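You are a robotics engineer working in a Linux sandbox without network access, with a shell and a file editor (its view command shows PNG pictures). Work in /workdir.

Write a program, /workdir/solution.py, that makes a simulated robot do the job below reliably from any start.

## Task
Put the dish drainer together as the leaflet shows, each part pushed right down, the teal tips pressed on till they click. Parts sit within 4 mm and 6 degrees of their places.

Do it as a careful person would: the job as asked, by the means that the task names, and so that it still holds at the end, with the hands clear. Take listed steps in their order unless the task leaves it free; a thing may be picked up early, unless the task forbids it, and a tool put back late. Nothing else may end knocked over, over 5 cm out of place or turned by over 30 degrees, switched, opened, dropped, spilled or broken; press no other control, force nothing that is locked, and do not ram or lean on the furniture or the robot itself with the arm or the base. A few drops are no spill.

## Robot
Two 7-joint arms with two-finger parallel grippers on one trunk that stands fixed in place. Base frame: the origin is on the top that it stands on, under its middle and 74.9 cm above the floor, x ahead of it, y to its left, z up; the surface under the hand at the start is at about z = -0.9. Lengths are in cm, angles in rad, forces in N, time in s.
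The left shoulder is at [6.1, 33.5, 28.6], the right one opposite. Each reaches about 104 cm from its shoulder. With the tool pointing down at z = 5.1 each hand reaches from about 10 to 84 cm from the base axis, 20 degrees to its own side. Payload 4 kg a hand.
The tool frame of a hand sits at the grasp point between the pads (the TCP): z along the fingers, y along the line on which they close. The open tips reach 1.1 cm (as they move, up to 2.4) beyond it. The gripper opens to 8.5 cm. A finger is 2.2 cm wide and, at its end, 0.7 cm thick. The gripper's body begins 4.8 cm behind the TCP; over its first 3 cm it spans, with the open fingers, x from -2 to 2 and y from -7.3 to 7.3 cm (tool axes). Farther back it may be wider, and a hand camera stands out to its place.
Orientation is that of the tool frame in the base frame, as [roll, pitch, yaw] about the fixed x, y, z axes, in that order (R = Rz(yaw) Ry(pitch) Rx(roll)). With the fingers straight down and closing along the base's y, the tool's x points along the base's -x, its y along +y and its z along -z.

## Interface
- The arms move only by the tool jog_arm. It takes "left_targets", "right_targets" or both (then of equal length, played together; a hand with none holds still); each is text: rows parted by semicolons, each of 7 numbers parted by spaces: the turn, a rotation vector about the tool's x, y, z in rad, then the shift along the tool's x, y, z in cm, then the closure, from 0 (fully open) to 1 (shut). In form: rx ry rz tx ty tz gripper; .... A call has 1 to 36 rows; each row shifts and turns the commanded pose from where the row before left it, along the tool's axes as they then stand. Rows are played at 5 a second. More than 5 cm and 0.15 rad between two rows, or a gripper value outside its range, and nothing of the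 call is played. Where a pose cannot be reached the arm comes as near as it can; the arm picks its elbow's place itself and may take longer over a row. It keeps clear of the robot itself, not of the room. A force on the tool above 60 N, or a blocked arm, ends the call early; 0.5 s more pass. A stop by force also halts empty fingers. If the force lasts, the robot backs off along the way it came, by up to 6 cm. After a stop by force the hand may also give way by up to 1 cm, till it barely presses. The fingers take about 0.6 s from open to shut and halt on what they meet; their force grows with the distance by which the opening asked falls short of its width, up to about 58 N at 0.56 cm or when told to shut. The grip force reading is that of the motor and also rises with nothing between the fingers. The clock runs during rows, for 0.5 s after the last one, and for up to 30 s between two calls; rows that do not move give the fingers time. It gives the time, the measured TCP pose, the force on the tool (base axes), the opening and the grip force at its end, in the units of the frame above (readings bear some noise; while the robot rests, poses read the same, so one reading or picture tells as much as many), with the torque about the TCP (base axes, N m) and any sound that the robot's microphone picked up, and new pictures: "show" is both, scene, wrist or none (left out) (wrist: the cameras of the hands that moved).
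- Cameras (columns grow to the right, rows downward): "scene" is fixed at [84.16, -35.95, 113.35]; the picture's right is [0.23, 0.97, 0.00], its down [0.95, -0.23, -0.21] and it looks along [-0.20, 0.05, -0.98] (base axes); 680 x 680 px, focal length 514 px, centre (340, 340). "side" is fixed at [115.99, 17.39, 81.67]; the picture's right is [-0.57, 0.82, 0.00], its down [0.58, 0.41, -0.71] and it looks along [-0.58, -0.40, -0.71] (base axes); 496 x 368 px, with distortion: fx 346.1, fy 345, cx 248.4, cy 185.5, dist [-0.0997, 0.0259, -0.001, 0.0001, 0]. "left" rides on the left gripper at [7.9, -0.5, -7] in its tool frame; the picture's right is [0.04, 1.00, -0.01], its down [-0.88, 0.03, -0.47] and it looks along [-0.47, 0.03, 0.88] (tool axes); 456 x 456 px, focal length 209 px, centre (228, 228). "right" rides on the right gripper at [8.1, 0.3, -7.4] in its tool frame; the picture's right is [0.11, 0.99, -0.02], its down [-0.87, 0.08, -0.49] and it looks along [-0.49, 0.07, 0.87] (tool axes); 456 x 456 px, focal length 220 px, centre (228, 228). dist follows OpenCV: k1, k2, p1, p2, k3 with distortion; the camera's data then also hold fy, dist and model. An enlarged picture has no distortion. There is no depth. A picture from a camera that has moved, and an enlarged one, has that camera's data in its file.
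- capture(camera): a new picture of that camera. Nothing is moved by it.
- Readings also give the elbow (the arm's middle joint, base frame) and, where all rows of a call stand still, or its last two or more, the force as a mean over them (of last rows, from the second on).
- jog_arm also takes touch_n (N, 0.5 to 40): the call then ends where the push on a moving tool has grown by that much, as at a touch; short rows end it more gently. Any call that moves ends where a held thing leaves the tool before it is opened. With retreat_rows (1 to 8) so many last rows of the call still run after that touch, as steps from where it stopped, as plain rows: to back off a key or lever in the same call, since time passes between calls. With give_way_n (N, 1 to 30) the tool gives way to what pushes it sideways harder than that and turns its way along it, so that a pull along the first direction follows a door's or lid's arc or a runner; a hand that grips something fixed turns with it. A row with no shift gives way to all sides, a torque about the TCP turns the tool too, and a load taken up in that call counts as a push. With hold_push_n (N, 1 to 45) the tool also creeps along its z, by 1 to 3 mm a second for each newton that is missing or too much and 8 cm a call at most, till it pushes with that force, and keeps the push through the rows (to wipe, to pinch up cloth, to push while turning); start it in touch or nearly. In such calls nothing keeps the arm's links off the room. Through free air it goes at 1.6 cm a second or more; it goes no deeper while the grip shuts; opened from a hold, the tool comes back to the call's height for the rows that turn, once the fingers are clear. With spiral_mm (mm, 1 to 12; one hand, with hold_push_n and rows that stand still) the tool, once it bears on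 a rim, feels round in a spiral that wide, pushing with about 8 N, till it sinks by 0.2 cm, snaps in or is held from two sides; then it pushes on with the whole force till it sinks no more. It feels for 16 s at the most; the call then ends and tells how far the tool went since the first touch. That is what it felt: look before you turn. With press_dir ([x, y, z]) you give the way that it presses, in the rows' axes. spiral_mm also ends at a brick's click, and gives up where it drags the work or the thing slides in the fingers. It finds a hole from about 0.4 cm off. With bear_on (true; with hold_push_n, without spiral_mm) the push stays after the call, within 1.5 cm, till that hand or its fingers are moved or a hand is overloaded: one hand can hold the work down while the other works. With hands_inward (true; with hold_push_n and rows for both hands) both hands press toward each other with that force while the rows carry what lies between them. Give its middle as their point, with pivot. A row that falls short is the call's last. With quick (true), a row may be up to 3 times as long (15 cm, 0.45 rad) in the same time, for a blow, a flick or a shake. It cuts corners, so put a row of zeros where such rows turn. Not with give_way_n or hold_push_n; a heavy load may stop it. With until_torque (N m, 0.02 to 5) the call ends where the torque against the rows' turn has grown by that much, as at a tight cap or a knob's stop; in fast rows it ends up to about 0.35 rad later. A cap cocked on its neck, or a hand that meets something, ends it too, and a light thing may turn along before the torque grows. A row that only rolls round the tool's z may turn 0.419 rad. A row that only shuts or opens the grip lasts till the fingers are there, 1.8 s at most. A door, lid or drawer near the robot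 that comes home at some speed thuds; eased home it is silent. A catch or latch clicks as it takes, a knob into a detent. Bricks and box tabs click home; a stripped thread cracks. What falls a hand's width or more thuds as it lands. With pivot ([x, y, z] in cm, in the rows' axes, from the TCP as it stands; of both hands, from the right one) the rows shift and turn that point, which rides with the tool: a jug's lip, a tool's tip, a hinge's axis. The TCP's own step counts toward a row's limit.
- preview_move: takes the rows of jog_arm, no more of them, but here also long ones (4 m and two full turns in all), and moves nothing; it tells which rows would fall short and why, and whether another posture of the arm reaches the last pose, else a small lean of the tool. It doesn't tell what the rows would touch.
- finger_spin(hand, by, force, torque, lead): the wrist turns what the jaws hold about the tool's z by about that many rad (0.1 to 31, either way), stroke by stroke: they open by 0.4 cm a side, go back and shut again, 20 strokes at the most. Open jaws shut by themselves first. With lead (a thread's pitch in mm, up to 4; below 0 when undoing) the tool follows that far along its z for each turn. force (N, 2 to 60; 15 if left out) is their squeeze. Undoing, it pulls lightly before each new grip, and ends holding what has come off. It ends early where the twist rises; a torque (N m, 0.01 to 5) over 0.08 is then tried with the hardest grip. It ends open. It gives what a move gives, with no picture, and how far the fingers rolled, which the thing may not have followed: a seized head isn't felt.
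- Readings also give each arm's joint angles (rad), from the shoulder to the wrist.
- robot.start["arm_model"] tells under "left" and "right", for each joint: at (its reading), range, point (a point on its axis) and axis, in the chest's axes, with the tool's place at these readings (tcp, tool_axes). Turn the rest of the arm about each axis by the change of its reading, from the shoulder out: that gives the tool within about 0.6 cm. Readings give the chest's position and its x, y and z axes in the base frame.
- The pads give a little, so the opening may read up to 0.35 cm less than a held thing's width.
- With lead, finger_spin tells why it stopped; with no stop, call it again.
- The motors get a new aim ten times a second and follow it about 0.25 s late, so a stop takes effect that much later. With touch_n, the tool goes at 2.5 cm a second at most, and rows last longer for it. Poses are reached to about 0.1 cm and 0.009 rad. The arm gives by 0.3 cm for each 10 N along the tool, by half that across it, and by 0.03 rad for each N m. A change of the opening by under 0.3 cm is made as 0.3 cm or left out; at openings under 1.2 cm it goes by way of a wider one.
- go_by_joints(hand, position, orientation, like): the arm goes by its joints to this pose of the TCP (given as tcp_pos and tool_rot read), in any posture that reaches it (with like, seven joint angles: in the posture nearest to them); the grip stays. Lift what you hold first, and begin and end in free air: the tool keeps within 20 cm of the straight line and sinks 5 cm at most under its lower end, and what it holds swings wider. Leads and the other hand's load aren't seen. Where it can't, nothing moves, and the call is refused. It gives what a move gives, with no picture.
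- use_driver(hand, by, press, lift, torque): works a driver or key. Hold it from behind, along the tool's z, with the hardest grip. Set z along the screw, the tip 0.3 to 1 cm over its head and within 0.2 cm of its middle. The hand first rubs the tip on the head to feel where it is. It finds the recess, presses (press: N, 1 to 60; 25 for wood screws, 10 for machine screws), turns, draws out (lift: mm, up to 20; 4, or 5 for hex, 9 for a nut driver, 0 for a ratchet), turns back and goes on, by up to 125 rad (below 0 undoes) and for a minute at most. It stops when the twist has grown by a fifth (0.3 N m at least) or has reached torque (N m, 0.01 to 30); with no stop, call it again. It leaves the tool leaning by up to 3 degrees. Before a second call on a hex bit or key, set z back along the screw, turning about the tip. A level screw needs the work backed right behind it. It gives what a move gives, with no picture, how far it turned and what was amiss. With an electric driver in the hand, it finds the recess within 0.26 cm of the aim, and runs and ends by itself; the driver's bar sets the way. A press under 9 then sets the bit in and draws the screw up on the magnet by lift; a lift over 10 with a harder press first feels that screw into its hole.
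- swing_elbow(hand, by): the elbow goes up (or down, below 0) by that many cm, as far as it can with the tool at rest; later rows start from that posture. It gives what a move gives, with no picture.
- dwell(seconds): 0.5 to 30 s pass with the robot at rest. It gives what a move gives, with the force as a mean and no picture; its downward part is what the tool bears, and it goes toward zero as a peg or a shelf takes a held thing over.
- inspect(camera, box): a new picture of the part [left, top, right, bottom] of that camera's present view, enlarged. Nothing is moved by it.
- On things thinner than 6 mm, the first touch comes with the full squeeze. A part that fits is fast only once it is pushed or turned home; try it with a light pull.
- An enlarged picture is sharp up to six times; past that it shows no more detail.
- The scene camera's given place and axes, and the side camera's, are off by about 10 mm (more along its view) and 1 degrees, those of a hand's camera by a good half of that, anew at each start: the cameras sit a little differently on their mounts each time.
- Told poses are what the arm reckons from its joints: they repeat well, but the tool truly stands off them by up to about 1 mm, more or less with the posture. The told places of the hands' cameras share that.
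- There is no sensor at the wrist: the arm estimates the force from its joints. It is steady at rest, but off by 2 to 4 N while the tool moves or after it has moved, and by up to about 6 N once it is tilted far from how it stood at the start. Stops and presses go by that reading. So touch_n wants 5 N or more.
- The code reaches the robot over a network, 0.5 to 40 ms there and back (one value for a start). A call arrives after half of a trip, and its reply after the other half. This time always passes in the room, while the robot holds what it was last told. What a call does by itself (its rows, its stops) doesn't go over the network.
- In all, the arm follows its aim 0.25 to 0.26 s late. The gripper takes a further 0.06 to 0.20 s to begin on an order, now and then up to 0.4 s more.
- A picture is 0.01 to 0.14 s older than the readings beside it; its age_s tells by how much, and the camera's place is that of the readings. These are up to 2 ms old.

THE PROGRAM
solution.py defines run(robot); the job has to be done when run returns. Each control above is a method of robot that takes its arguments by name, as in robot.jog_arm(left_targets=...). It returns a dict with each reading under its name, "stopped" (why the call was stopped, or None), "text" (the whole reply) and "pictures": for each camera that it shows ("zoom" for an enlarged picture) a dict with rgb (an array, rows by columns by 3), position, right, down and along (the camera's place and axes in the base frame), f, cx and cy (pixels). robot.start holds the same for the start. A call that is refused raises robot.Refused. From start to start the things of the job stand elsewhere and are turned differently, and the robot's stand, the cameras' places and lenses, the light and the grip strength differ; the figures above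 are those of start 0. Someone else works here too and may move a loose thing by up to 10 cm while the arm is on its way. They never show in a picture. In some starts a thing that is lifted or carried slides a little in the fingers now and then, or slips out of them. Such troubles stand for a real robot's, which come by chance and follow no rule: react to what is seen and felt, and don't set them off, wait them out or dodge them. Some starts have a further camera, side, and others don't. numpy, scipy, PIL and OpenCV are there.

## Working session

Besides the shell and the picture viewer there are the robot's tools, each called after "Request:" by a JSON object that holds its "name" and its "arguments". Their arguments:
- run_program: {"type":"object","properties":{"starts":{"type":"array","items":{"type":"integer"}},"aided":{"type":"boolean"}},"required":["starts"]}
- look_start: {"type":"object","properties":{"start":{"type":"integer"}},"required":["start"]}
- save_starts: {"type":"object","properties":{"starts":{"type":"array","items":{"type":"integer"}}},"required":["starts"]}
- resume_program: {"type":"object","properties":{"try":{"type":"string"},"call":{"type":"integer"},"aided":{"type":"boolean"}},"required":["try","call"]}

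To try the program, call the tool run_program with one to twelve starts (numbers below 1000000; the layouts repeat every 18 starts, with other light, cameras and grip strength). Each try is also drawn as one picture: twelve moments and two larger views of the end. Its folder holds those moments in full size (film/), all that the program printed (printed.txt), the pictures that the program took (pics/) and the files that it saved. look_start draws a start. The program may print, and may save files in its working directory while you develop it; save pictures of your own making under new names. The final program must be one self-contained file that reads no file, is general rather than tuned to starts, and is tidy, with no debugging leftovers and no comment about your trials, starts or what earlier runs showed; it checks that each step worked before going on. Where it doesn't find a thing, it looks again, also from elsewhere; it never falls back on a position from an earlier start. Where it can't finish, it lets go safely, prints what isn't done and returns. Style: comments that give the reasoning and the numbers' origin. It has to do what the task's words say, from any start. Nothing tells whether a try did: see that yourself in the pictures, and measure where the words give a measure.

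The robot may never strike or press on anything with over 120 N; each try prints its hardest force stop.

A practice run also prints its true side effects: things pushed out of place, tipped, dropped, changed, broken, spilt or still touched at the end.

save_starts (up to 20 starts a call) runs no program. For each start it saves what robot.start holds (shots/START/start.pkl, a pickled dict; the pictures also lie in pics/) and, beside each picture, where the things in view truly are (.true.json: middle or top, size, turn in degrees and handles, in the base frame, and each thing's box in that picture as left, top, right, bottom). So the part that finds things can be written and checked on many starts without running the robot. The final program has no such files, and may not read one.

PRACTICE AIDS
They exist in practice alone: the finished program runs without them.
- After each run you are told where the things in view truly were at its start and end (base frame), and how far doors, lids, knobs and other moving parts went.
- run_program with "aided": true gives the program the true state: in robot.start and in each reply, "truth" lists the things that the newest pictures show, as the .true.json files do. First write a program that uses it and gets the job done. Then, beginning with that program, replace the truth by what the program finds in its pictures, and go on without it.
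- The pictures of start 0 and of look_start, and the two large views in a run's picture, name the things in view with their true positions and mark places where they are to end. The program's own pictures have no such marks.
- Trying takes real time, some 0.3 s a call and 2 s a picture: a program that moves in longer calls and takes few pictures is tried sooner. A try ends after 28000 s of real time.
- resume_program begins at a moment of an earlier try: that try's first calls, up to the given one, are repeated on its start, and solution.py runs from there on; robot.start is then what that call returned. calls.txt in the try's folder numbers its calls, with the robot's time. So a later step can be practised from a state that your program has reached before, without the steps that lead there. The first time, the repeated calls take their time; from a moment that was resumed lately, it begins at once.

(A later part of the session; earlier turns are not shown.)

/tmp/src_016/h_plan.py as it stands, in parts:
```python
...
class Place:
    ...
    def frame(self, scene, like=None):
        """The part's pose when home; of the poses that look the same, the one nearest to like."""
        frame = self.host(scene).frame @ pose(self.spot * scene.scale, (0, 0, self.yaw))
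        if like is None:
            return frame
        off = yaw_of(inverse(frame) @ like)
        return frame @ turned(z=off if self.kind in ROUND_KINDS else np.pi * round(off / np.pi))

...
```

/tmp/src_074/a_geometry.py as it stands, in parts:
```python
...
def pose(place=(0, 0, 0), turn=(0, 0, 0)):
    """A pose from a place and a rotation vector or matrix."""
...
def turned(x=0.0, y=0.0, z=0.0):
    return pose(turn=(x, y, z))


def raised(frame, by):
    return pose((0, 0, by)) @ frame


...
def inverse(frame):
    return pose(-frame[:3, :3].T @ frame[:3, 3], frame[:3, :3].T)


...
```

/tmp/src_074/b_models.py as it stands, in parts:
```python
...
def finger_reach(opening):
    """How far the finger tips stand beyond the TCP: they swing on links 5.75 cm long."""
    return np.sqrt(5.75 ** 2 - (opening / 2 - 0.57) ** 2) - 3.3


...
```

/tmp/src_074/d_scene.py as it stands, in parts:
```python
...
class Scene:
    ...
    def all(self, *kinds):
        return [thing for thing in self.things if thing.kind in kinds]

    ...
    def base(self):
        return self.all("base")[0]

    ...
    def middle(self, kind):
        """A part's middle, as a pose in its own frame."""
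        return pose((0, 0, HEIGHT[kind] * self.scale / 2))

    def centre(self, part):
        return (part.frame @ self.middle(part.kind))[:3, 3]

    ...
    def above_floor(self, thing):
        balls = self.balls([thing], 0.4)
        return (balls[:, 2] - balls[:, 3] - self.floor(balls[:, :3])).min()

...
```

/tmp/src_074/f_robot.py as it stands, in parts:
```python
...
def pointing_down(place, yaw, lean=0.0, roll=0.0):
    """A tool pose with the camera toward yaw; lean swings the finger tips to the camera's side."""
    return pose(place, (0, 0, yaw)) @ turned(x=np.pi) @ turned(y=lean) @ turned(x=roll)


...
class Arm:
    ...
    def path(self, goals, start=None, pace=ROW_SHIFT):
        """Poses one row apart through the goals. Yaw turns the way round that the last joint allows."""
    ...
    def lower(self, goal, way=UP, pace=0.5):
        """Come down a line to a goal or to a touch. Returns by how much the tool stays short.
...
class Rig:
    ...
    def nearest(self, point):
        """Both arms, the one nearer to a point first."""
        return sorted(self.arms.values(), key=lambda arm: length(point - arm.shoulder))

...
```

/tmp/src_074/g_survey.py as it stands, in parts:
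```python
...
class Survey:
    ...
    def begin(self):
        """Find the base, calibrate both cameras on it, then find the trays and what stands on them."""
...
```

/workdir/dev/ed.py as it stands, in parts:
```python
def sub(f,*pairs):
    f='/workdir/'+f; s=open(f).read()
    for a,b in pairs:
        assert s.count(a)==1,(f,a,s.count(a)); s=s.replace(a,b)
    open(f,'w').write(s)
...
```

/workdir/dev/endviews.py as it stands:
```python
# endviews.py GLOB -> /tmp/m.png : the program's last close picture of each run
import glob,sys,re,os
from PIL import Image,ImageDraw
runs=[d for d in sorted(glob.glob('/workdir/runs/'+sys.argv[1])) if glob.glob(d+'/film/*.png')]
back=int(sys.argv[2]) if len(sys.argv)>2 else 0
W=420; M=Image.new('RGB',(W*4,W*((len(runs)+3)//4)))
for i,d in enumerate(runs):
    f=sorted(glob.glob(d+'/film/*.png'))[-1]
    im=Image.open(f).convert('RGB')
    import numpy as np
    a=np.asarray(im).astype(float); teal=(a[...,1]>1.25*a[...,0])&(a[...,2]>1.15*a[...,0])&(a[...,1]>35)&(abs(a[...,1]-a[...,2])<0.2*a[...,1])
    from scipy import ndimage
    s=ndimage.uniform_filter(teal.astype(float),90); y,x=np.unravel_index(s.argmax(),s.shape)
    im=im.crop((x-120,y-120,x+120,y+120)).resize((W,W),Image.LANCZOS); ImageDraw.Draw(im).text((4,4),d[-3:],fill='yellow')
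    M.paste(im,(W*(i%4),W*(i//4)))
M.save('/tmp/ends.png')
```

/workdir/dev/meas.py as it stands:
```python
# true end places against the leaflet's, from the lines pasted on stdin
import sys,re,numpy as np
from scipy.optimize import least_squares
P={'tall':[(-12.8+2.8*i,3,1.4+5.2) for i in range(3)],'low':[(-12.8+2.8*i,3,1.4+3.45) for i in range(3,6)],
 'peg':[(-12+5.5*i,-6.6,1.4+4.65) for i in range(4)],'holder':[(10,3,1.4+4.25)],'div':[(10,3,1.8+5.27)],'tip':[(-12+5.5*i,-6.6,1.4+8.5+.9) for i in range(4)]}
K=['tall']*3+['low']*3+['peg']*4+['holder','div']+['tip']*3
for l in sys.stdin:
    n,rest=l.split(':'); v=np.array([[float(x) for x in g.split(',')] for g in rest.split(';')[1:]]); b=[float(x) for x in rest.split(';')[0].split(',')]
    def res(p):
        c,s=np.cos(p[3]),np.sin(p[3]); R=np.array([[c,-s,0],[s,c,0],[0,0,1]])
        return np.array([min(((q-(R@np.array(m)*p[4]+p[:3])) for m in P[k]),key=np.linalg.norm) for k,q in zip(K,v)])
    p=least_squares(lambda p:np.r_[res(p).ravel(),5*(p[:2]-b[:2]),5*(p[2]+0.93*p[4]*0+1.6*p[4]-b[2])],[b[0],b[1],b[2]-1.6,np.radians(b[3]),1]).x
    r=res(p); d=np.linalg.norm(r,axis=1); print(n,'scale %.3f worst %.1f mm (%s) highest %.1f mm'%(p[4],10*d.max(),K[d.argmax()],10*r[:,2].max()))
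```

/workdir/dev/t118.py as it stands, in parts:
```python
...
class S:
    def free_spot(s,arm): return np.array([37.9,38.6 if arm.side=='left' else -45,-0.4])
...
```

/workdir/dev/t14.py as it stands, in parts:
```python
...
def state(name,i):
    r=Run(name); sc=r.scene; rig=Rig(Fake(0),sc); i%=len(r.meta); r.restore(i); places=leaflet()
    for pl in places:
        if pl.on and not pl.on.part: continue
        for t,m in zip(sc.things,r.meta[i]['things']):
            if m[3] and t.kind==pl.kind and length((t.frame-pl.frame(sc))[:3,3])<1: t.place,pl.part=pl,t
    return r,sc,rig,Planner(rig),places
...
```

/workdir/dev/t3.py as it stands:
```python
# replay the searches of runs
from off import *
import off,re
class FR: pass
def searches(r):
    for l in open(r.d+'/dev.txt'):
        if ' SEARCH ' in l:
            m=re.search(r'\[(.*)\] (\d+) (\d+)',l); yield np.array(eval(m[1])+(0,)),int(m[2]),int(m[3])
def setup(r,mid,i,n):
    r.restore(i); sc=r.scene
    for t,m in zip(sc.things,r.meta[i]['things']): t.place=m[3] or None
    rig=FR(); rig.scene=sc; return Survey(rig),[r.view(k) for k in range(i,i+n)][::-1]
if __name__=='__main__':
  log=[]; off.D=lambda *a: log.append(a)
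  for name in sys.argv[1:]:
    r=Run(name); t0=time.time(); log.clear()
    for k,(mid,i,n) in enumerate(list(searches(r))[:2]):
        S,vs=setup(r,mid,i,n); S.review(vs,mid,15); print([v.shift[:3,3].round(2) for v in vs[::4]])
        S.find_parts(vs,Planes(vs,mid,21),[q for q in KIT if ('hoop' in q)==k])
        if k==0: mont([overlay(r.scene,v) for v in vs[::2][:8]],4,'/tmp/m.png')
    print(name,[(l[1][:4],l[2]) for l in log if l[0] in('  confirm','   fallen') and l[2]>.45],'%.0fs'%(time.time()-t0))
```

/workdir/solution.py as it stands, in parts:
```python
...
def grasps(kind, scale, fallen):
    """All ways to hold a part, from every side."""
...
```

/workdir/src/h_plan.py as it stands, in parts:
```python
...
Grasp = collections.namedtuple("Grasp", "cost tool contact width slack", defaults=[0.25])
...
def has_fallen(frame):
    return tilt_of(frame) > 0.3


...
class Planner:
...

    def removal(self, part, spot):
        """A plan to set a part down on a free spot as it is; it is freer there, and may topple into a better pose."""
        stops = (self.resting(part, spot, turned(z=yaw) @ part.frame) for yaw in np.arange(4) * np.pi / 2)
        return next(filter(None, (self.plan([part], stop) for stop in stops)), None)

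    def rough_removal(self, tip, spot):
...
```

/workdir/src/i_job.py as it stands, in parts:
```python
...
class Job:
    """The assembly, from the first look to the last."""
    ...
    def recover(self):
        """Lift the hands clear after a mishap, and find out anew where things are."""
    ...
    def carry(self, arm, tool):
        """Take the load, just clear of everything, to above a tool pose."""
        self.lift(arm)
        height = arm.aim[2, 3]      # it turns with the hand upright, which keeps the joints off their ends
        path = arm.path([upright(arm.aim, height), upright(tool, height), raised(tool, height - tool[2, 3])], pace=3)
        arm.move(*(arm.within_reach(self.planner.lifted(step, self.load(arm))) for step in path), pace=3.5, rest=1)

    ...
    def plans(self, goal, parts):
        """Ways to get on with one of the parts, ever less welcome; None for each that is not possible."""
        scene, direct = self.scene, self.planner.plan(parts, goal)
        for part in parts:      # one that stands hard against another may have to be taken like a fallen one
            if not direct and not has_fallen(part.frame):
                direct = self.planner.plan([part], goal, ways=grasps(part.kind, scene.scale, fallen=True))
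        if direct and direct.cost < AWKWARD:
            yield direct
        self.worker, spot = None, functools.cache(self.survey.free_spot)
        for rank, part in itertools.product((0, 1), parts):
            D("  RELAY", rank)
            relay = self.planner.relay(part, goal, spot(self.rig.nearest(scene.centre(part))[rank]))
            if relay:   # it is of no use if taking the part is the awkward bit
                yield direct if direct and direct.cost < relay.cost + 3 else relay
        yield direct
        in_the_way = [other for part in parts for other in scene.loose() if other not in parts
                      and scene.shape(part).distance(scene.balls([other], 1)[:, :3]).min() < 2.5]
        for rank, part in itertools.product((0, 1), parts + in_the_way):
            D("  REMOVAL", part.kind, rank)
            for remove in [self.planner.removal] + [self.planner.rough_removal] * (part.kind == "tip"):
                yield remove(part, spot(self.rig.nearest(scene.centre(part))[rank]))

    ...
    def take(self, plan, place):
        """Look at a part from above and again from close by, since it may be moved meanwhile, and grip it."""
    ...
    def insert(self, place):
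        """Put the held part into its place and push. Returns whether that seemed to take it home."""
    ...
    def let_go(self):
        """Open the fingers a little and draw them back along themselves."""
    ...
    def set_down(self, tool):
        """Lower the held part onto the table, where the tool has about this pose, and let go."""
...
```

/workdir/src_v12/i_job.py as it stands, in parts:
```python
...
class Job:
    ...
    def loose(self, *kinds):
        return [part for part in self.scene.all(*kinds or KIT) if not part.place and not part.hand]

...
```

View /tmp/m.png

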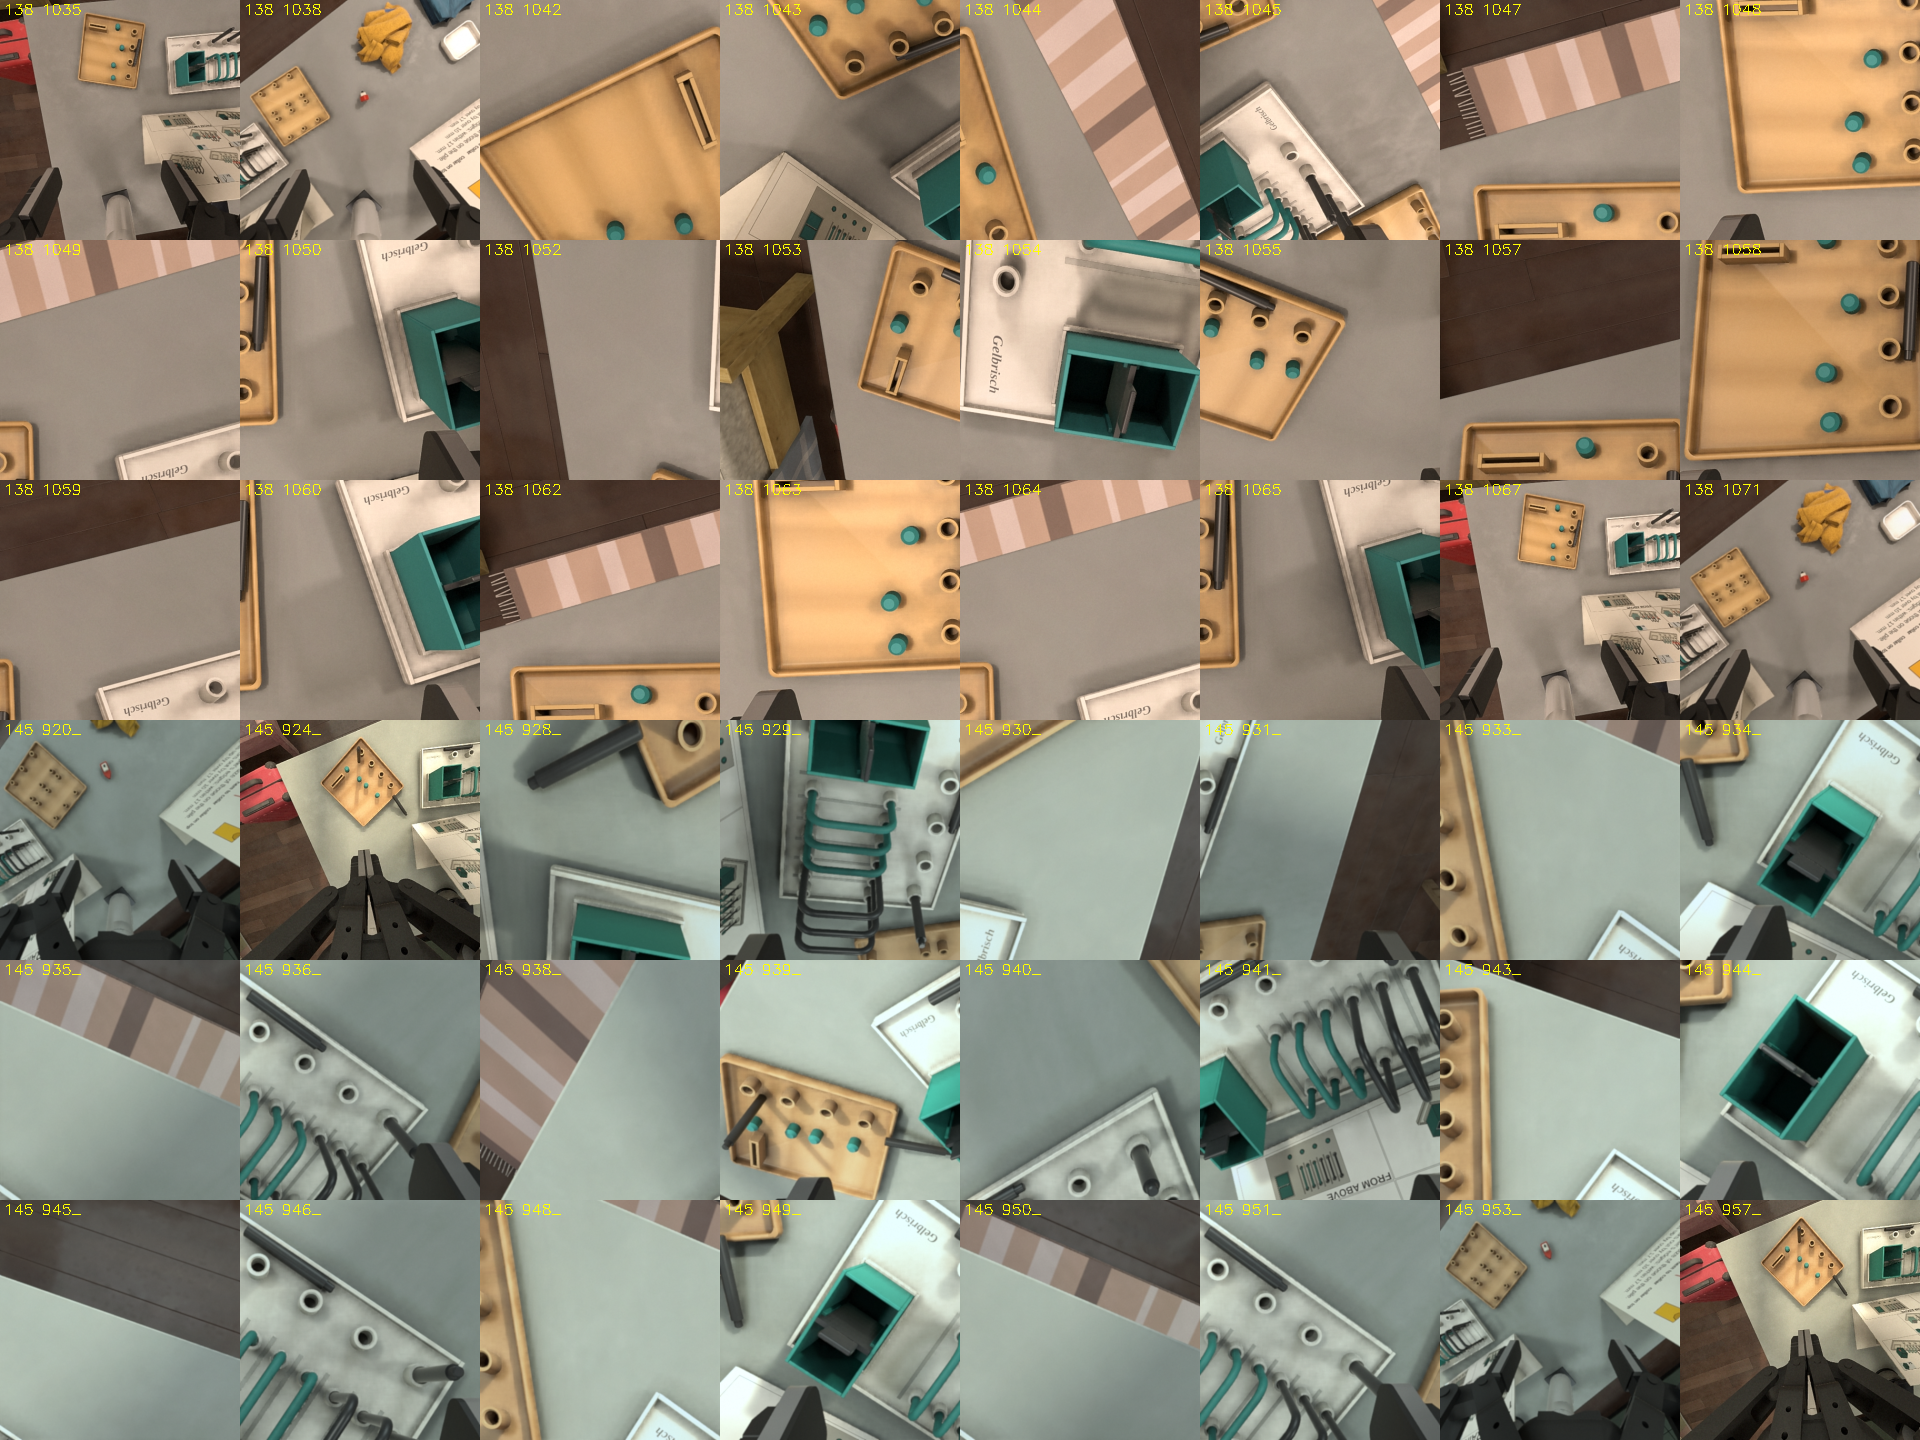

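Request:
{"name": "save_starts", "arguments": {"starts": [138,141,142,145]}}

```text
shots/138: start.pkl, pics/000_scene.true.json, pics/000_right.true.json, pics/000_left.true.json, pics/000_side.true.json
shots/141: start.pkl, pics/000_scene.true.json, pics/000_right.true.json, pics/000_left.true.json, pics/000_side.true.json
shots/142: start.pkl, pics/000_scene.true.json, pics/000_right.true.json, pics/000_left.true.json, pics/000_side.true.json
shots/145: start.pkl, pics/000_scene.true.json, pics/000_right.true.json, pics/000_left.true.json, pics/000_side.true.json
```

```bash
cd /workdir; python3 - <<'E'
import sys; sys.path.insert(0,'dev')
from ed import sub
sub('src/h_plan.py',
("def removal(self, part, spot):","def removal(self, part, spot, ways=None):"),
("""(self.plan([part], stop) for stop in stops)), None)
""",'''(self.plan([part], stop, ways=ways) for stop in stops)), None)

    def shallow_removal(self, peg, spot):
        """A removal that pinches a peg above its middle, since it lies along a rim that keeps a finger up.

        At 2.5 mm above, its flanks slope by 25 degrees, on which the rubber still grips.
        """
        scale, width, ways = self.scene.scale, 1.2 * self.scene.scale, []
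        for level, yaw, lean, above in itertools.product(np.arange(1.2, 7.7, 0.8), np.radians([0, 5, 10]),
                                                         (-np.pi / 2, np.pi / 2), (0, 0.12, 0.25)):
            contact = np.array([0, 0, finger_reach(width) + above])
            tool = pointing_down((0, 0, level * scale), yaw, lean) @ pose(-contact)
            ways.append(Grasp(20 * above + 0.4 * abs(level - 4.4), tool, contact, width))   # 4.4 is where it balances
        return self.removal(peg, spot, ways)
'''))
sub('src/i_job.py',
("""        for rank, part in itertools.product((0, 1), parts + in_the_way):
""","""        cornered = {"tip": [self.planner.rough_removal], "peg": [self.planner.shallow_removal]}
        for rank, part in itertools.product((0, 1), parts + in_the_way):
"""),
("""[self.planner.removal] + [self.planner.rough_removal] * (part.kind == "tip"):""","""[self.planner.removal] + cornered.get(part.kind, []):"""))
E
cat > /tmp/stage.py <<'E'

def run(robot):
    import time as _t
    t0=_t.time(); job=Job(robot); sc,P=job.scene,job.planner
    try:
        job.survey.begin(); place=job.places[8]; s=sc.scale; tray=sc.all("peg tray")[0]
        on_base=int(abs(sc.base.frame[1,3])*1000)%3==0
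        host,spots=(sc.base,[(1.75,-8.85,2.0)]) if on_base else (tray,[(-2,-10.15,1.1),(-2,10.15,1.1)])
        plan=None
        for up,spot,sign in itertools.product((0.6,1.0),spots,(1,-1)):
            stop=raised(host.frame@pose(np.array(spot)*s)@turned(y=sign*np.pi/2)@inverse(sc.middle("peg")),up)
            plan=P.plan(sc.loose("peg")[:2],stop)
            if plan: break
        print("STAGE",host.kind,plan and round(plan.cost,1),up)
        if not plan: return
        job.take(plan._replace(detour=True),place); tool=plan.goal@plan.put
        job.carry(plan.arm,tool); plan.arm.lower(tool); job.let_go()
        for k in range(2):
            if _t.time()-t0>780: break
            job.recover()
            peg=[p for p in sc.loose("peg") if has_fallen(p.frame)][0]
            peg.frame=raised(peg.frame,np.clip(-sc.above_floor(peg),0,0.3))
            L=inverse(host.frame)@peg.frame
            spot=job.survey.free_spot(job.rig.nearest(sc.centre(peg))[0]); job.worker=None
            plan=P.shallow_removal(peg,spot)
            print("LIES",((L@sc.middle("peg"))[:3,3]/s).round(2),L[:3,2].round(2),"plan",plan and (round(plan.cost,1),"above %.2f"%(plan.grasp.contact[2]-finger_reach(plan.grasp.width)),"tilt %.2f"%(peg.frame@plan.pick)[2,1]))
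            if not plan: break
            try:
                job.take(plan._replace(detour=True),place); print("GRIPPED",plan.arm.opening)
                job.set_down(plan.goal@plan.put); print("SET DOWN at",spot.round(1)); break
            except Trouble as t: print("TROUBLE",t)
    except Trouble as t: print("stage trouble",t)
    print("real",round(_t.time()-t0))
E
cd dev; cat > t138.py <<'E'
from t14 import *
import time
r=Run('070_start129'); L=open(r.d+'/dev.txt').read().split('\n'); call=int([l for l in L if '=== PLAN 11 ' in l][0].split('#')[1].split()[0])
r,sc,rig,P,places=state('070_start129',max(i for i,m in enumerate(r.meta) if m['call']<=call+3))
part=sc.loose('peg')[0]; tray=sc.all('peg tray')[0]; sc.things=[t for t in sc.things if t.kind!='peg' or t is part]
spot=np.array([max(sc.base.frame[0,3]-22,28)+6,sc.base.frame[1,3]+50,sc.table])
for host,x,y,z,yaw in eval(sys.argv[1]):
    part.frame=host.frame@pose(np.array([x,y,z])*sc.scale,(0,0,yaw))@turned(y=np.pi/2)@inverse(sc.middle('peg'))
    t0=time.time(); b=P.shallow_removal(part,spot)
    print(host.kind,x,y,b and (round(b.cost,1),b.arm.side,round(b.grasp.contact[2]-finger_reach(b.grasp.width),2),round((part.frame@b.pick)[2,1],2),round(b.opening,1)),'%.0fs'%(time.time()-t0),flush=True)
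E
(timeout 45 python3 t138.py "[(sc.base,2.8,-8.97,2.0,0),(tray,-9.53,0,1.1,1.571)]" > /tmp/a.txt 2>&1 &) ; timeout 45 python3 t138.py "[(tray,-8.65,0,1.1,1.571),(tray,-9.1,0,1.1,1.571)]" > /tmp/b.txt 2>&1; sleep 2; cat /tmp/a.txt /tmp/b.txt | cut -c1-200
```

```text
base 2.8 -8.97 (1.5, 'left', 0.0, -0.17, 2.8) 0s
peg tray -9.53 0 (7.2, 'left', 0.25, 0.26, 2.2) 1s
peg tray -8.65 0 None 4s
peg tray -9.1 0 (9.1, 'left', 0.25, 0.17, 1.8) 1s
```

```bash
cd /workdir; sed -i 's/np.arange(1.2, 7.7, 0.8), np.radians/np.arange(1.2, 7.7, 0.2), np.radians/' src/h_plan.py; cd dev; (timeout 30 python3 t138.py "[(tray,-8.65,0,1.1,1.571)]" > /tmp/a.txt 2>&1 &) ; timeout 30 python3 t138.py "[(tray,-8.65,1.3,1.1,1.571),(tray,-9.1,0,1.1,1.571)]" > /tmp/b.txt 2>&1; cat /tmp/a.txt /tmp/b.txt | cut -c1-200; cd ..; bash dev/build.sh final; cp solution.py /tmp/final_075.py; cat /tmp/stage.py >> solution.py; python3 -c "import ast;ast.parse(open('solution.py').read())"
```

```text
peg tray -8.65 0 (2.5, 'left', 0.0, 0.26, 2.2) 1s
peg tray -8.65 1.3 (2.7, 'left', 0.0, 0.26, 2.2) 1s
peg tray -9.1 0 (4.1, 'left', 0.12, 0.26, 2.8) 2s
```

Request:
{"name": "run_program", "arguments": {"starts": [138,139,140,143,145,146,147,149], "aided": true}}

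```text
start 138: the program ran to its end; ended at 165 s after 121 calls; force stops 0; side effects: none; picture: runs/076_start138/film.png
truly, at the start (base frame, cm): drainer base middle [51.2, -11.8, 0.9], turned 82.0 degrees; tall black hoop middle [46.3, -44.3, 5.0], turned 116.0 degrees; tall black hoop middle [57.1, -42.3, 5.0], turned -115.0 degrees; tall black hoop middle [48.5, -39.9, 5.0], turned 105.0 degrees; low teal hoop middle [58.8, -47.2, 3.2], turned -134.0 degrees; low teal hoop middle [50.7, -33.0, 3.2], turned 80.0 degrees; low teal hoop middle [57.7, -37.1, 3.2], turned -87.0 degrees; black peg middle [65.6, 11.6, 4.4], turned 153.0 degrees; black peg middle [62.5, 13.6, 4.4], turned 105.0 degrees; black peg middle [59.1, 14.0, 4.4], turned 117.0 degrees; black peg middle [52.1, 18.2, 4.4], turned 107.0 degrees; cutlery holder middle [62.1, 26.8, 4.0], turned -86.0 degrees; black divider middle [70.9, 23.6, 5.0], turned 69.0 degrees; teal tip middle [70.0, 16.9, 0.7], turned -151.0 degrees; teal tip middle [62.4, 17.2, 0.7], turned 48.0 degrees; teal tip middle [58.2, 21.4, 0.7], turned 116.0 degrees
truly, at the end (base frame, cm): drainer base middle [51.2, -11.8, 0.9], turned 82.0 degrees; tall black hoop middle [46.3, -44.3, 5.0], turned 116.0 degrees; tall black hoop middle [57.1, -42.3, 5.0], turned -115.0 degrees; tall black hoop middle [48.5, -39.9, 5.0], turned 105.0 degrees; low teal hoop middle [58.8, -47.2, 3.2], turned -134.0 degrees; low teal hoop middle [50.7, -33.0, 3.2], turned 80.0 degrees; low teal hoop middle [57.7, -37.1, 3.2], turned -87.0 degrees; black peg middle [65.6, 11.6, 4.4], turned 153.0 degrees; black peg middle [62.5, 13.6, 4.4], turned 105.0 degrees; black peg middle [59.1, 14.0, 4.4], turned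 117.0 degrees; black peg middle [52.1, 18.2, 4.4], turned 107.0 degrees; cutlery holder middle [62.1, 26.8, 4.0], turned -86.0 degrees; black divider middle [70.9, 23.6, 5.0], turned 69.0 degrees; teal tip middle [70.0, 16.9, 0.7], turned -151.0 degrees; teal tip middle [62.4, 17.2, 0.7], turned 48.0 degrees; teal tip middle [58.2, 21.4, 0.7], turned 116.0 degrees
STAGE peg tray None 1.0

start 139: the program ran to its end; ended at 166 s after 121 calls; force stops 0; side effects: none; picture: runs/076_start139/film.png
truly, at the start (base frame, cm): drainer base middle [52.3, -9.9, 0.8], turned 89.0 degrees; tall black hoop middle [48.8, -40.1, 5.1], turned 7.0 degrees; tall black hoop middle [59.8, -41.2, 5.1], turned 0.0 degrees; tall black hoop middle [60.3, -31.8, 5.1], turned 86.0 degrees; low teal hoop middle [58.8, -47.6, 3.3], turned -97.0 degrees; low teal hoop middle [47.7, -46.1, 3.3], turned -120.0 degrees; low teal hoop middle [48.6, -33.7, 3.3], turned 92.0 degrees; black peg middle [70.7, 13.3, 4.5], turned -76.0 degrees; black peg middle [65.8, 11.9, 4.5], turned 31.0 degrees; black peg middle [60.7, 14.0, 4.5], turned -33.0 degrees; black peg middle [55.0, 14.0, 4.5], turned 17.0 degrees; cutlery holder middle [57.9, 25.3, 4.1], turned -100.0 degrees; black divider middle [71.3, 24.6, 5.2], turned 87.0 degrees; teal tip middle [69.0, 16.5, 0.6], turned 170.0 degrees; teal tip middle [65.8, 15.5, 0.6], turned 107.0 degrees; teal tip middle [62.1, 18.5, 0.6], turned 76.0 degrees
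truly, at the end (base frame, cm): drainer base middle [52.3, -9.9, 0.8], turned 89.0 degrees; tall black hoop middle [48.8, -40.1, 5.1], turned 7.0 degrees; tall black hoop middle [59.8, -41.2, 5.1], turned 0.0 degrees; tall black hoop middle [60.3, -31.8, 5.1], turned 86.0 degrees; low teal hoop middle [58.8, -47.6, 3.3], turned -97.0 degrees; low teal hoop middle [47.7, -46.1, 3.3], turned -120.0 degrees; low teal hoop middle [48.6, -33.7, 3.3], turned 92.0 degrees; black peg middle [70.7, 13.3, 4.5], turned -76.0 degrees; black peg middle [65.8, 11.9, 4.5], turned 31.0 degrees; black peg middle [60.7, 14.0, 4.5], turned -33.0 degrees; black peg middle [55.0, 14.0, 4.5], turned 17.0 degrees; cutlery holder middle [57.9, 25.3, 4.1], turned -100.0 degrees; black divider middle [71.3, 24.6, 5.2], turned 87.0 degrees; teal tip middle [69.0, 16.5, 0.6], turned 170.0 degrees; teal tip middle [65.8, 15.5, 0.6], turned 107.0 degrees; teal tip middle [62.1, 18.5, 0.6], turned 76.0 degrees
STAGE peg tray None 1.0

start 140: the program ran to its end; ended at 441 s after 274 calls; force stops 0; side effects: none; picture: runs/076_start140/film.png
truly, at the start (base frame, cm): drainer base middle [55.1, 6.4, 1.0], turned 92.0 degrees; tall black hoop middle [57.3, -27.6, 5.0], turned -137.0 degrees; tall black hoop middle [69.6, -20.5, 5.0], turned 135.0 degrees; tall black hoop middle [61.6, -16.3, 5.0], turned -91.0 degrees; low teal hoop middle [68.7, -30.7, 3.3], turned 57.0 degrees; low teal hoop middle [60.0, -23.1, 3.3], turned -160.0 degrees; low teal hoop middle [67.8, -25.3, 3.3], turned 96.0 degrees; black peg middle [64.1, 36.6, 4.4], turned 18.0 degrees; black peg middle [61.8, 33.7, 4.4], turned -151.0 degrees; black peg middle [55.5, 29.2, 4.4], turned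 130.0 degrees; black peg middle [52.0, 30.0, 4.4], turned 51.0 degrees; cutlery holder middle [50.1, 39.5, 4.0], turned -26.0 degrees; black divider middle [56.7, 46.1, 5.0], turned 126.0 degrees; teal tip middle [59.9, 42.1, 0.8], turned -9.0 degrees; teal tip middle [59.0, 36.5, 0.8], turned 62.0 degrees; teal tip middle [55.0, 34.7, 0.8], turned 63.0 degrees
truly, at the end (base frame, cm): drainer base middle [55.1, 6.4, 1.0], turned 92.0 degrees; tall black hoop middle [57.3, -27.6, 5.0], turned -137.0 degrees; tall black hoop middle [69.6, -20.5, 5.0], turned 135.0 degrees; tall black hoop middle [61.6, -16.3, 5.0], turned -91.0 degrees; low teal hoop middle [68.7, -30.7, 3.3], turned 57.0 degrees; low teal hoop middle [60.0, -23.1, 3.3], turned -160.0 degrees; low teal hoop middle [67.8, -25.3, 3.3], turned 96.0 degrees; black peg middle [64.1, 36.6, 4.4], turned 18.0 degrees; black peg middle [61.8, 33.7, 4.4], turned -151.0 degrees; black peg middle [55.5, 29.2, 4.4], turned 130.0 degrees; black peg middle [52.0, 30.0, 4.4], turned 51.0 degrees; cutlery holder middle [50.1, 39.5, 4.0], turned -26.0 degrees; black divider middle [56.7, 46.1, 5.0], turned 126.0 degrees; teal tip middle [59.9, 42.1, 0.8], turned -9.0 degrees; teal tip middle [59.0, 36.5, 0.8], turned 62.0 degrees; teal tip middle [55.0, 34.7, 0.8], turned 63.0 degrees
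STAGE base None 1.0

start 143: the program ran to its end; ended at 163 s after 119 calls; force stops 0; side effects: none; picture: runs/076_start143/film.png
truly, at the start (base frame, cm): drainer base middle [53.6, -4.6, 1.2], turned 94.0 degrees; tall black hoop middle [69.0, -39.5, 5.4], turned -54.0 degrees; tall black hoop middle [55.9, -37.9, 5.4], turned 141.0 degrees; tall black hoop middle [54.7, -32.2, 5.4], turned 151.0 degrees; low teal hoop middle [58.9, -42.4, 3.6], turned -81.0 degrees; low teal hoop middle [65.0, -34.4, 3.6], turned -43.0 degrees; low teal hoop middle [65.5, -29.2, 3.6], turned -79.0 degrees; black peg middle [70.2, 22.0, 4.9], turned 157.0 degrees; black peg middle [67.5, 23.7, 4.9], turned 29.0 degrees; black peg middle [62.8, 19.9, 4.9], turned 42.0 degrees; black peg middle [55.2, 18.0, 4.9], turned -11.0 degrees; cutlery holder middle [57.0, 32.7, 4.4], turned -75.0 degrees; black divider middle [68.4, 35.1, 5.5], turned 107.0 degrees; teal tip middle [70.4, 29.6, 1.0], turned 10.0 degrees; teal tip middle [63.6, 25.8, 1.0], turned 115.0 degrees; teal tip middle [59.2, 26.7, 1.0], turned 97.0 degrees
truly, at the end (base frame, cm): drainer base middle [53.6, -4.6, 1.2], turned 94.0 degrees; tall black hoop middle [69.0, -39.5, 5.4], turned -54.0 degrees; tall black hoop middle [55.9, -37.9, 5.4], turned 141.0 degrees; tall black hoop middle [54.7, -32.2, 5.4], turned 151.0 degrees; low teal hoop middle [58.9, -42.4, 3.6], turned -81.0 degrees; low teal hoop middle [65.0, -34.4, 3.6], turned -43.0 degrees; low teal hoop middle [65.5, -29.2, 3.6], turned -79.0 degrees; black peg middle [70.2, 22.0, 4.9], turned 157.0 degrees; black peg middle [67.5, 23.7, 4.9], turned 29.0 degrees; black peg middle [62.8, 19.9, 4.9], turned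 42.0 degrees; black peg middle [55.2, 18.0, 4.9], turned -11.0 degrees; cutlery holder middle [57.0, 32.7, 4.4], turned -75.0 degrees; black divider middle [68.4, 35.1, 5.5], turned 107.0 degrees; teal tip middle [70.4, 29.6, 1.0], turned 10.0 degrees; teal tip middle [63.6, 25.8, 1.0], turned 115.0 degrees; teal tip middle [59.2, 26.7, 1.0], turned 97.0 degrees
STAGE peg tray None 1.0

start 145: the program ran to its end; ended at 168 s after 121 calls; force stops 0; side effects: none; picture: runs/076_start145/film.png
truly, at the start (base frame, cm): drainer base middle [49.9, -9.2, 0.7], turned 84.0 degrees; tall black hoop middle [54.6, -39.3, 4.9], turned -125.0 degrees; tall black hoop middle [65.3, -39.1, 4.9], turned 68.0 degrees; tall black hoop middle [56.3, -34.5, 4.9], turned 74.0 degrees; low teal hoop middle [68.8, -44.8, 3.1], turned -123.0 degrees; low teal hoop middle [57.5, -46.2, 3.1], turned -112.0 degrees; low teal hoop middle [65.9, -33.7, 3.1], turned -96.0 degrees; black peg middle [62.2, 26.1, 4.3], turned 38.0 degrees; black peg middle [59.1, 24.2, 4.3], turned 67.0 degrees; black peg middle [55.7, 21.4, 4.3], turned 22.0 degrees; black peg middle [51.6, 18.9, 4.3], turned -37.0 degrees; cutlery holder middle [48.4, 30.1, 3.9], turned -58.0 degrees; black divider middle [56.9, 34.9, 4.9], turned 124.0 degrees; teal tip middle [60.3, 30.9, 0.5], turned -141.0 degrees; teal tip middle [56.2, 27.2, 0.5], turned -85.0 degrees; teal tip middle [53.7, 25.2, 0.5], turned 19.0 degrees
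truly, at the end (base frame, cm): drainer base middle [49.9, -9.2, 0.7], turned 84.0 degrees; tall black hoop middle [54.6, -39.3, 4.9], turned -125.0 degrees; tall black hoop middle [65.3, -39.1, 4.9], turned 68.0 degrees; tall black hoop middle [56.3, -34.5, 4.9], turned 74.0 degrees; low teal hoop middle [68.8, -44.8, 3.1], turned -123.0 degrees; low teal hoop middle [57.5, -46.2, 3.1], turned -112.0 degrees; low teal hoop middle [65.9, -33.7, 3.1], turned -96.0 degrees; black peg middle [62.2, 26.1, 4.3], turned 38.0 degrees; black peg middle [59.1, 24.2, 4.3], turned 67.0 degrees; black peg middle [55.7, 21.4, 4.3], turned 22.0 degrees; black peg middle [51.6, 18.9, 4.3], turned -37.0 degrees; cutlery holder middle [48.4, 30.1, 3.9], turned -58.0 degrees; black divider middle [56.9, 34.9, 4.9], turned 124.0 degrees; teal tip middle [60.3, 30.9, 0.5], turned -141.0 degrees; teal tip middle [56.2, 27.2, 0.5], turned -85.0 degrees; teal tip middle [53.7, 25.2, 0.5], turned 19.0 degrees
STAGE peg tray None 1.0

start 146: the program ran to its end; ended at 169 s after 123 calls; force stops 0; side effects: none; picture: runs/076_start146/film.png
truly, at the start (base frame, cm): drainer base middle [42.2, 2.1, 0.8], turned 84.0 degrees; tall black hoop middle [58.5, -34.1, 4.7], turned 156.0 degrees; tall black hoop middle [44.1, -32.7, 4.7], turned 48.0 degrees; tall black hoop middle [45.3, -26.9, 4.7], turned -106.0 degrees; low teal hoop middle [52.1, -24.5, 3.1], turned -75.0 degrees; low teal hoop middle [47.0, -38.0, 3.1], turned 59.0 degrees; low teal hoop middle [53.9, -31.3, 3.1], turned 116.0 degrees; black peg middle [56.8, 29.2, 4.2], turned 178.0 degrees; black peg middle [50.5, 29.9, 4.2], turned 10.0 degrees; black peg middle [46.2, 30.1, 4.2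], turned -125.0 degrees; black peg middle [43.2, 30.9, 4.2], turned -161.0 degrees; cutlery holder middle [48.3, 41.1, 3.8], turned 93.0 degrees; black divider middle [59.7, 38.3, 4.7], turned 73.0 degrees; teal tip middle [58.4, 32.7, 0.6], turned 27.0 degrees; teal tip middle [52.5, 33.9, 0.6], turned -62.0 degrees; teal tip middle [48.3, 34.7, 0.6], turned 58.0 degrees
truly, at the end (base frame, cm): drainer base middle [42.2, 2.1, 0.8], turned 84.0 degrees; tall black hoop middle [58.5, -34.1, 4.7], turned 156.0 degrees; tall black hoop middle [44.1, -32.7, 4.7], turned 48.0 degrees; tall black hoop middle [45.3, -26.9, 4.7], turned -106.0 degrees; low teal hoop middle [52.1, -24.5, 3.1], turned -75.0 degrees; low teal hoop middle [47.0, -38.0, 3.1], turned 59.0 degrees; low teal hoop middle [53.9, -31.3, 3.1], turned 116.0 degrees; black peg middle [56.8, 29.2, 4.2], turned 178.0 degrees; black peg middle [50.5, 29.9, 4.2], turned 10.0 degrees; black peg middle [46.2, 30.1, 4.2], turned -125.0 degrees; black peg middle [43.2, 30.9, 4.2], turned -161.0 degrees; cutlery holder middle [48.3, 41.1, 3.8], turned 93.0 degrees; black divider middle [59.7, 38.3, 4.7], turned 73.0 degrees; teal tip middle [58.4, 32.7, 0.6], turned 27.0 degrees; teal tip middle [52.5, 33.9, 0.6], turned -62.0 degrees; teal tip middle [48.3, 34.7, 0.6], turned 58.0 degrees
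STAGE base None 1.0

start 147: the program ran to its end; ended at 164 s after 121 calls; force stops 0; side effects: none; picture: runs/076_start147/film.png
truly, at the start (base frame, cm): drainer base middle [56.9, 0.9, 1.4], turned 101.0 degrees; tall black hoop middle [65.4, -32.2, 5.4], turned -102.0 degrees; tall black hoop middle [73.8, -27.8, 5.4], turned 165.0 degrees; tall black hoop middle [59.7, -21.8, 5.4], turned 111.0 degrees; low teal hoop middle [71.6, -24.1, 3.7], turned 164.0 degrees; low teal hoop middle [64.0, -26.0, 3.7], turned -48.0 degrees; low teal hoop middle [68.3, -20.0, 3.7], turned -59.0 degrees; black peg middle [67.6, 29.2, 4.9], turned -153.0 degrees; black peg middle [60.0, 31.2, 4.9], turned -98.0 degrees; black peg middle [54.8, 27.4, 4.9], turned 107.0 degrees; black peg middle [50.4, 27.9, 4.9], turned 154.0 degrees; cutlery holder middle [53.7, 39.6, 4.4], turned 137.0 degrees; black divider middle [63.2, 42.3, 5.5], turned 103.0 degrees; teal tip middle [62.7, 33.8, 1.2], turned 30.0 degrees; teal tip middle [59.9, 35.0, 1.2], turned -79.0 degrees; teal tip middle [54.9, 33.1, 1.2], turned 75.0 degrees
truly, at the end (base frame, cm): drainer base middle [56.9, 0.9, 1.4], turned 101.0 degrees; tall black hoop middle [65.4, -32.2, 5.4], turned -102.0 degrees; tall black hoop middle [73.8, -27.8, 5.4], turned 165.0 degrees; tall black hoop middle [59.7, -21.8, 5.4], turned 111.0 degrees; low teal hoop middle [71.6, -24.1, 3.7], turned 164.0 degrees; low teal hoop middle [64.0, -26.0, 3.7], turned -48.0 degrees; low teal hoop middle [68.3, -20.0, 3.7], turned -59.0 degrees; black peg middle [67.6, 29.2, 4.9], turned -153.0 degrees; black peg middle [60.0, 31.2, 4.9], turned -98.0 degrees; black peg middle [54.8, 27.4, 4.9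], turned 107.0 degrees; black peg middle [50.4, 27.9, 4.9], turned 154.0 degrees; cutlery holder middle [53.7, 39.6, 4.4], turned 137.0 degrees; black divider middle [63.2, 42.3, 5.5], turned 103.0 degrees; teal tip middle [62.7, 33.8, 1.2], turned 30.0 degrees; teal tip middle [59.9, 35.0, 1.2], turned -79.0 degrees; teal tip middle [54.9, 33.1, 1.2], turned 75.0 degrees
STAGE peg tray None 1.0

start 149: the program ran to its end; ended at 171 s after 123 calls; force stops 0; side effects: none; picture: runs/076_start149/film.png
truly, at the start (base frame, cm): drainer base middle [46.0, -3.8, 0.7], turned 94.0 degrees; tall black hoop middle [46.9, -35.3, 4.9], turned 56.0 degrees; tall black hoop middle [54.9, -43.0, 4.9], turned -133.0 degrees; tall black hoop middle [58.2, -31.1, 4.9], turned 30.0 degrees; low teal hoop middle [55.4, -40.2, 3.1], turned -128.0 degrees; low teal hoop middle [43.3, -39.5, 3.1], turned 57.0 degrees; low teal hoop middle [46.7, -27.4, 3.1], turned -104.0 degrees; black peg middle [62.9, 19.1, 4.3], turned 67.0 degrees; black peg middle [57.5, 17.5, 4.3], turned -89.0 degrees; black peg middle [52.2, 18.1, 4.3], turned 49.0 degrees; black peg middle [48.3, 16.9, 4.3], turned -173.0 degrees; cutlery holder middle [53.5, 32.3, 3.9], turned -94.0 degrees; black divider middle [63.8, 30.5, 4.9], turned 88.0 degrees; teal tip middle [62.9, 23.2, 0.6], turned -172.0 degrees; teal tip middle [59.2, 21.5, 0.6], turned 156.0 degrees; teal tip middle [54.9, 21.7, 0.6], turned 61.0 degrees
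truly, at the end (base frame, cm): drainer base middle [46.0, -3.8, 0.7], turned 94.0 degrees; tall black hoop middle [46.9, -35.3, 4.9], turned 56.0 degrees; tall black hoop middle [54.9, -43.0, 4.9], turned -133.0 degrees; tall black hoop middle [58.2, -31.1, 4.9], turned 30.0 degrees; low teal hoop middle [55.4, -40.2, 3.1], turned -128.0 degrees; low teal hoop middle [43.3, -39.5, 3.1], turned 57.0 degrees; low teal hoop middle [46.7, -27.4, 3.1], turned -104.0 degrees; black peg middle [62.9, 19.1, 4.3], turned 67.0 degrees; black peg middle [57.5, 17.5, 4.3], turned -89.0 degrees; black peg middle [52.2, 18.1, 4.3], turned 49.0 degrees; black peg middle [48.3, 16.9, 4.3], turned -173.0 degrees; cutlery holder middle [53.5, 32.3, 3.9], turned -94.0 degrees; black divider middle [63.8, 30.5, 4.9], turned 88.0 degrees; teal tip middle [62.9, 23.2, 0.6], turned -172.0 degrees; teal tip middle [59.2, 21.5, 0.6], turned 156.0 degrees; teal tip middle [54.9, 21.7, 0.6], turned 61.0 degrees
STAGE base None 1.0
```

```bash
cd /workdir; cp /tmp/final_075.py solution.py; python3 dev/lint.py | head -5; cd dev; cat > t139.py <<'E'
from t14 import *
import time
for name in sys.argv[1:]:
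    r=Run(name); L=open(r.d+'/dev.txt').read().split('\n'); call=int([l for l in L if '=== PLAN' in l][0].split('#')[1].split()[0])
    r,sc,rig,P,places=state(name,max(i for i,m in enumerate(r.meta) if m['call']<=call+6)); s=sc.scale; tray=sc.all('peg tray')[0]
    for host,spots in ((sc.base,[(1.75,-8.85,2.0)]),(tray,[(-2,-10.15,1.1),(-2,10.15,1.1)])):
        t0=time.time()
        for up,spot,sign in itertools.product((1.0,1.8),spots,(1,-1)):
            stop=raised(host.frame@pose(np.array(spot)*s)@turned(y=sign*np.pi/2)@inverse(sc.middle("peg")),up)
            plan=P.plan(sc.loose("peg"),stop,20,grasps("peg",s,True))
            if plan: break
        print(name,host.kind,plan and round(plan.cost,1),up,spot,sign,'%.0fs'%(time.time()-t0),flush=True)
E
(timeout 50 python3 t139.py 070_start129 070_start133 > /tmp/a.txt 2>&1 &) ; timeout 50 python3 t139.py 070_start131 070_start132 > /tmp/b.txt 2>&1; cat /tmp/a.txt /tmp/b.txt | cut -c1-200
```

```text
070_start129 base 5.4 1.0 (1.75, -8.85, 2.0) 1 9s
070_start131 base 5.4 1.0 (1.75, -8.85, 2.0) 1 12s
```

```bash
cd /workdir; timeout 40 python3 dev/endviews.py '074*'; timeout 20 python3 dev/meas.py <<'E' | cut -c1-200
139:52.2,-9.9,0.8,89;49.0,-20.2,6.0;48.9,-23.1,6.1;49.0,-17.3,6.0;49.2,-8.6,4.2;49.1,-14.4,4.2;49.1,-11.5,4.2;59.1,-5.4,5.5;59.0,-11.0,5.5;58.9,-16.7,5.5;58.9,-22.4,5.5;49.3,0.5,5.0;49.3,0.6,6.5;58.9,-16.7,10.3;59.0,-11.0,10.3;58.9,-22.5,10.3
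140:55.1,6.4,1.0,92;52.5,-3.2,5.8;52.6,-5.9,5.8;52.4,-0.6,5.8;52.2,7.5,4.1;52.3,4.8,4.1;52.4,2.1,4.2;61.5,5.6,5.3;61.3,10.9,5.3;61.6,0.4,5.3;61.7,-4.9,5.3;52.0,15.9,4.9;52.0,15.9,6.2;61.6,0.4,9.8;61.3,10.9,9.8;61.5,5.6,9.8
143:53.6,-4.6,1.2,94;51.2,-15.1,6.4;51.4,-17.9,6.4;51.1,-12.2,6.4;50.9,-9.3,4.6;50.5,-3.6,4.6;50.7,-6.5,4.6;60.1,0.4,5.8;60.5,-5.2,5.8;60.8,-10.9,5.8;61.2,-16.5,5.8;49.9,5.4,5.3;49.9,5.5,6.8;60.1,0.4,10.6;60.5,-5.2,10.6;60.8,-10.9,10.6
144:52.8,-26.4,0.7,82;47.8,-39.1,6.0;48.3,-36.2,6.0;48.7,-33.4,6.0;49.9,-24.8,4.2;49.5,-27.6,4.2;49.1,-30.5,4.2;60.3,-22.7,5.4;59.4,-28.4,5.4;58.6,-34.1,5.4;57.8,-39.7,5.4;51.3,-15.8,4.9;51.3,-15.8,6.4;59.3,-28.3,10.3;60.3,-22.8,10.3;58.6,-34.1,10.3
146:42.0,2.0,0.8,84;37.9,-9.6,5.6;38.2,-7.0,5.6;38.4,-4.4,5.5;39.3,3.4,3.9;38.7,-1.8,3.9;39.0,0.8,3.9;48.6,5.6,5.0;47.5,-4.7,5.0;48.1,0.5,5.0;46.9,-9.8,5.0;40.2,11.7,4.6;40.2,11.7,6.0;47.5,-4.7,9.6;48.0,0.5,9.4;46.8,-9.8,9.4
147:56.7,0.7,1.4,101;55.7,-9.3,6.3;56.1,-12.0,6.3;55.2,-6.7,6.3;54.6,-4.0,4.6;54.1,-1.4,4.6;53.6,1.2,4.6;64.1,-4.3,5.7;65.1,-9.5,5.7;62.1,6.1,5.7;63.1,0.9,5.7;52.0,9.7,5.3;52.0,9.7,6.7;63.1,1.0,10.3;65.1,-9.5,10.3;64.0,-4.3,10.3
148:60.6,-4.0,1.1,100;59.4,-14.8,6.5;59.9,-17.6,6.4;58.9,-11.9,6.4;58.4,-9.1,4.6;57.8,-6.2,4.6;57.4,-3.3,4.6;67.5,-3.9,5.8;66.5,1.8,5.8;68.5,-9.5,5.8;69.5,-15.1,5.8;55.7,5.7,5.3;55.7,5.7,6.9;66.6,1.8,10.7;67.5,-3.9,10.7;68.5,-9.5,10.7
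149:46.0,-3.8,0.7,94;43.6,-11.1,5.8;43.8,-13.9,5.8;44.1,-16.7,5.8;43.4,-8.3,4.1;43.2,-5.6,4.0;43.0,-2.8,4.0;53.5,-15.1,5.2;53.0,-9.7,5.2;52.6,-4.2,5.2;52.2,1.2,5.2;42.3,5.8,4.8;42.3,5.8,6.2;53.5,-15.1,9.9;52.6,-4.2,9.9;52.2,1.2,9.9
E
```

```text
139 scale 1.036 worst 1.1 mm (tall) highest 1.1 mm
140 scale 0.957 worst 1.0 mm (low) highest 0.8 mm
143 scale 1.028 worst 1.0 mm (tall) highest 0.6 mm
144 scale 1.038 worst 1.8 mm (tip) highest 1.0 mm
146 scale 0.939 worst 1.5 mm (tip) highest 1.5 mm
147 scale 0.966 worst 1.2 mm (tip) highest 0.6 mm
148 scale 1.041 worst 1.8 mm (tall) highest 1.7 mm
149 scale 0.993 worst 1.6 mm (low) highest 1.4 mm
```

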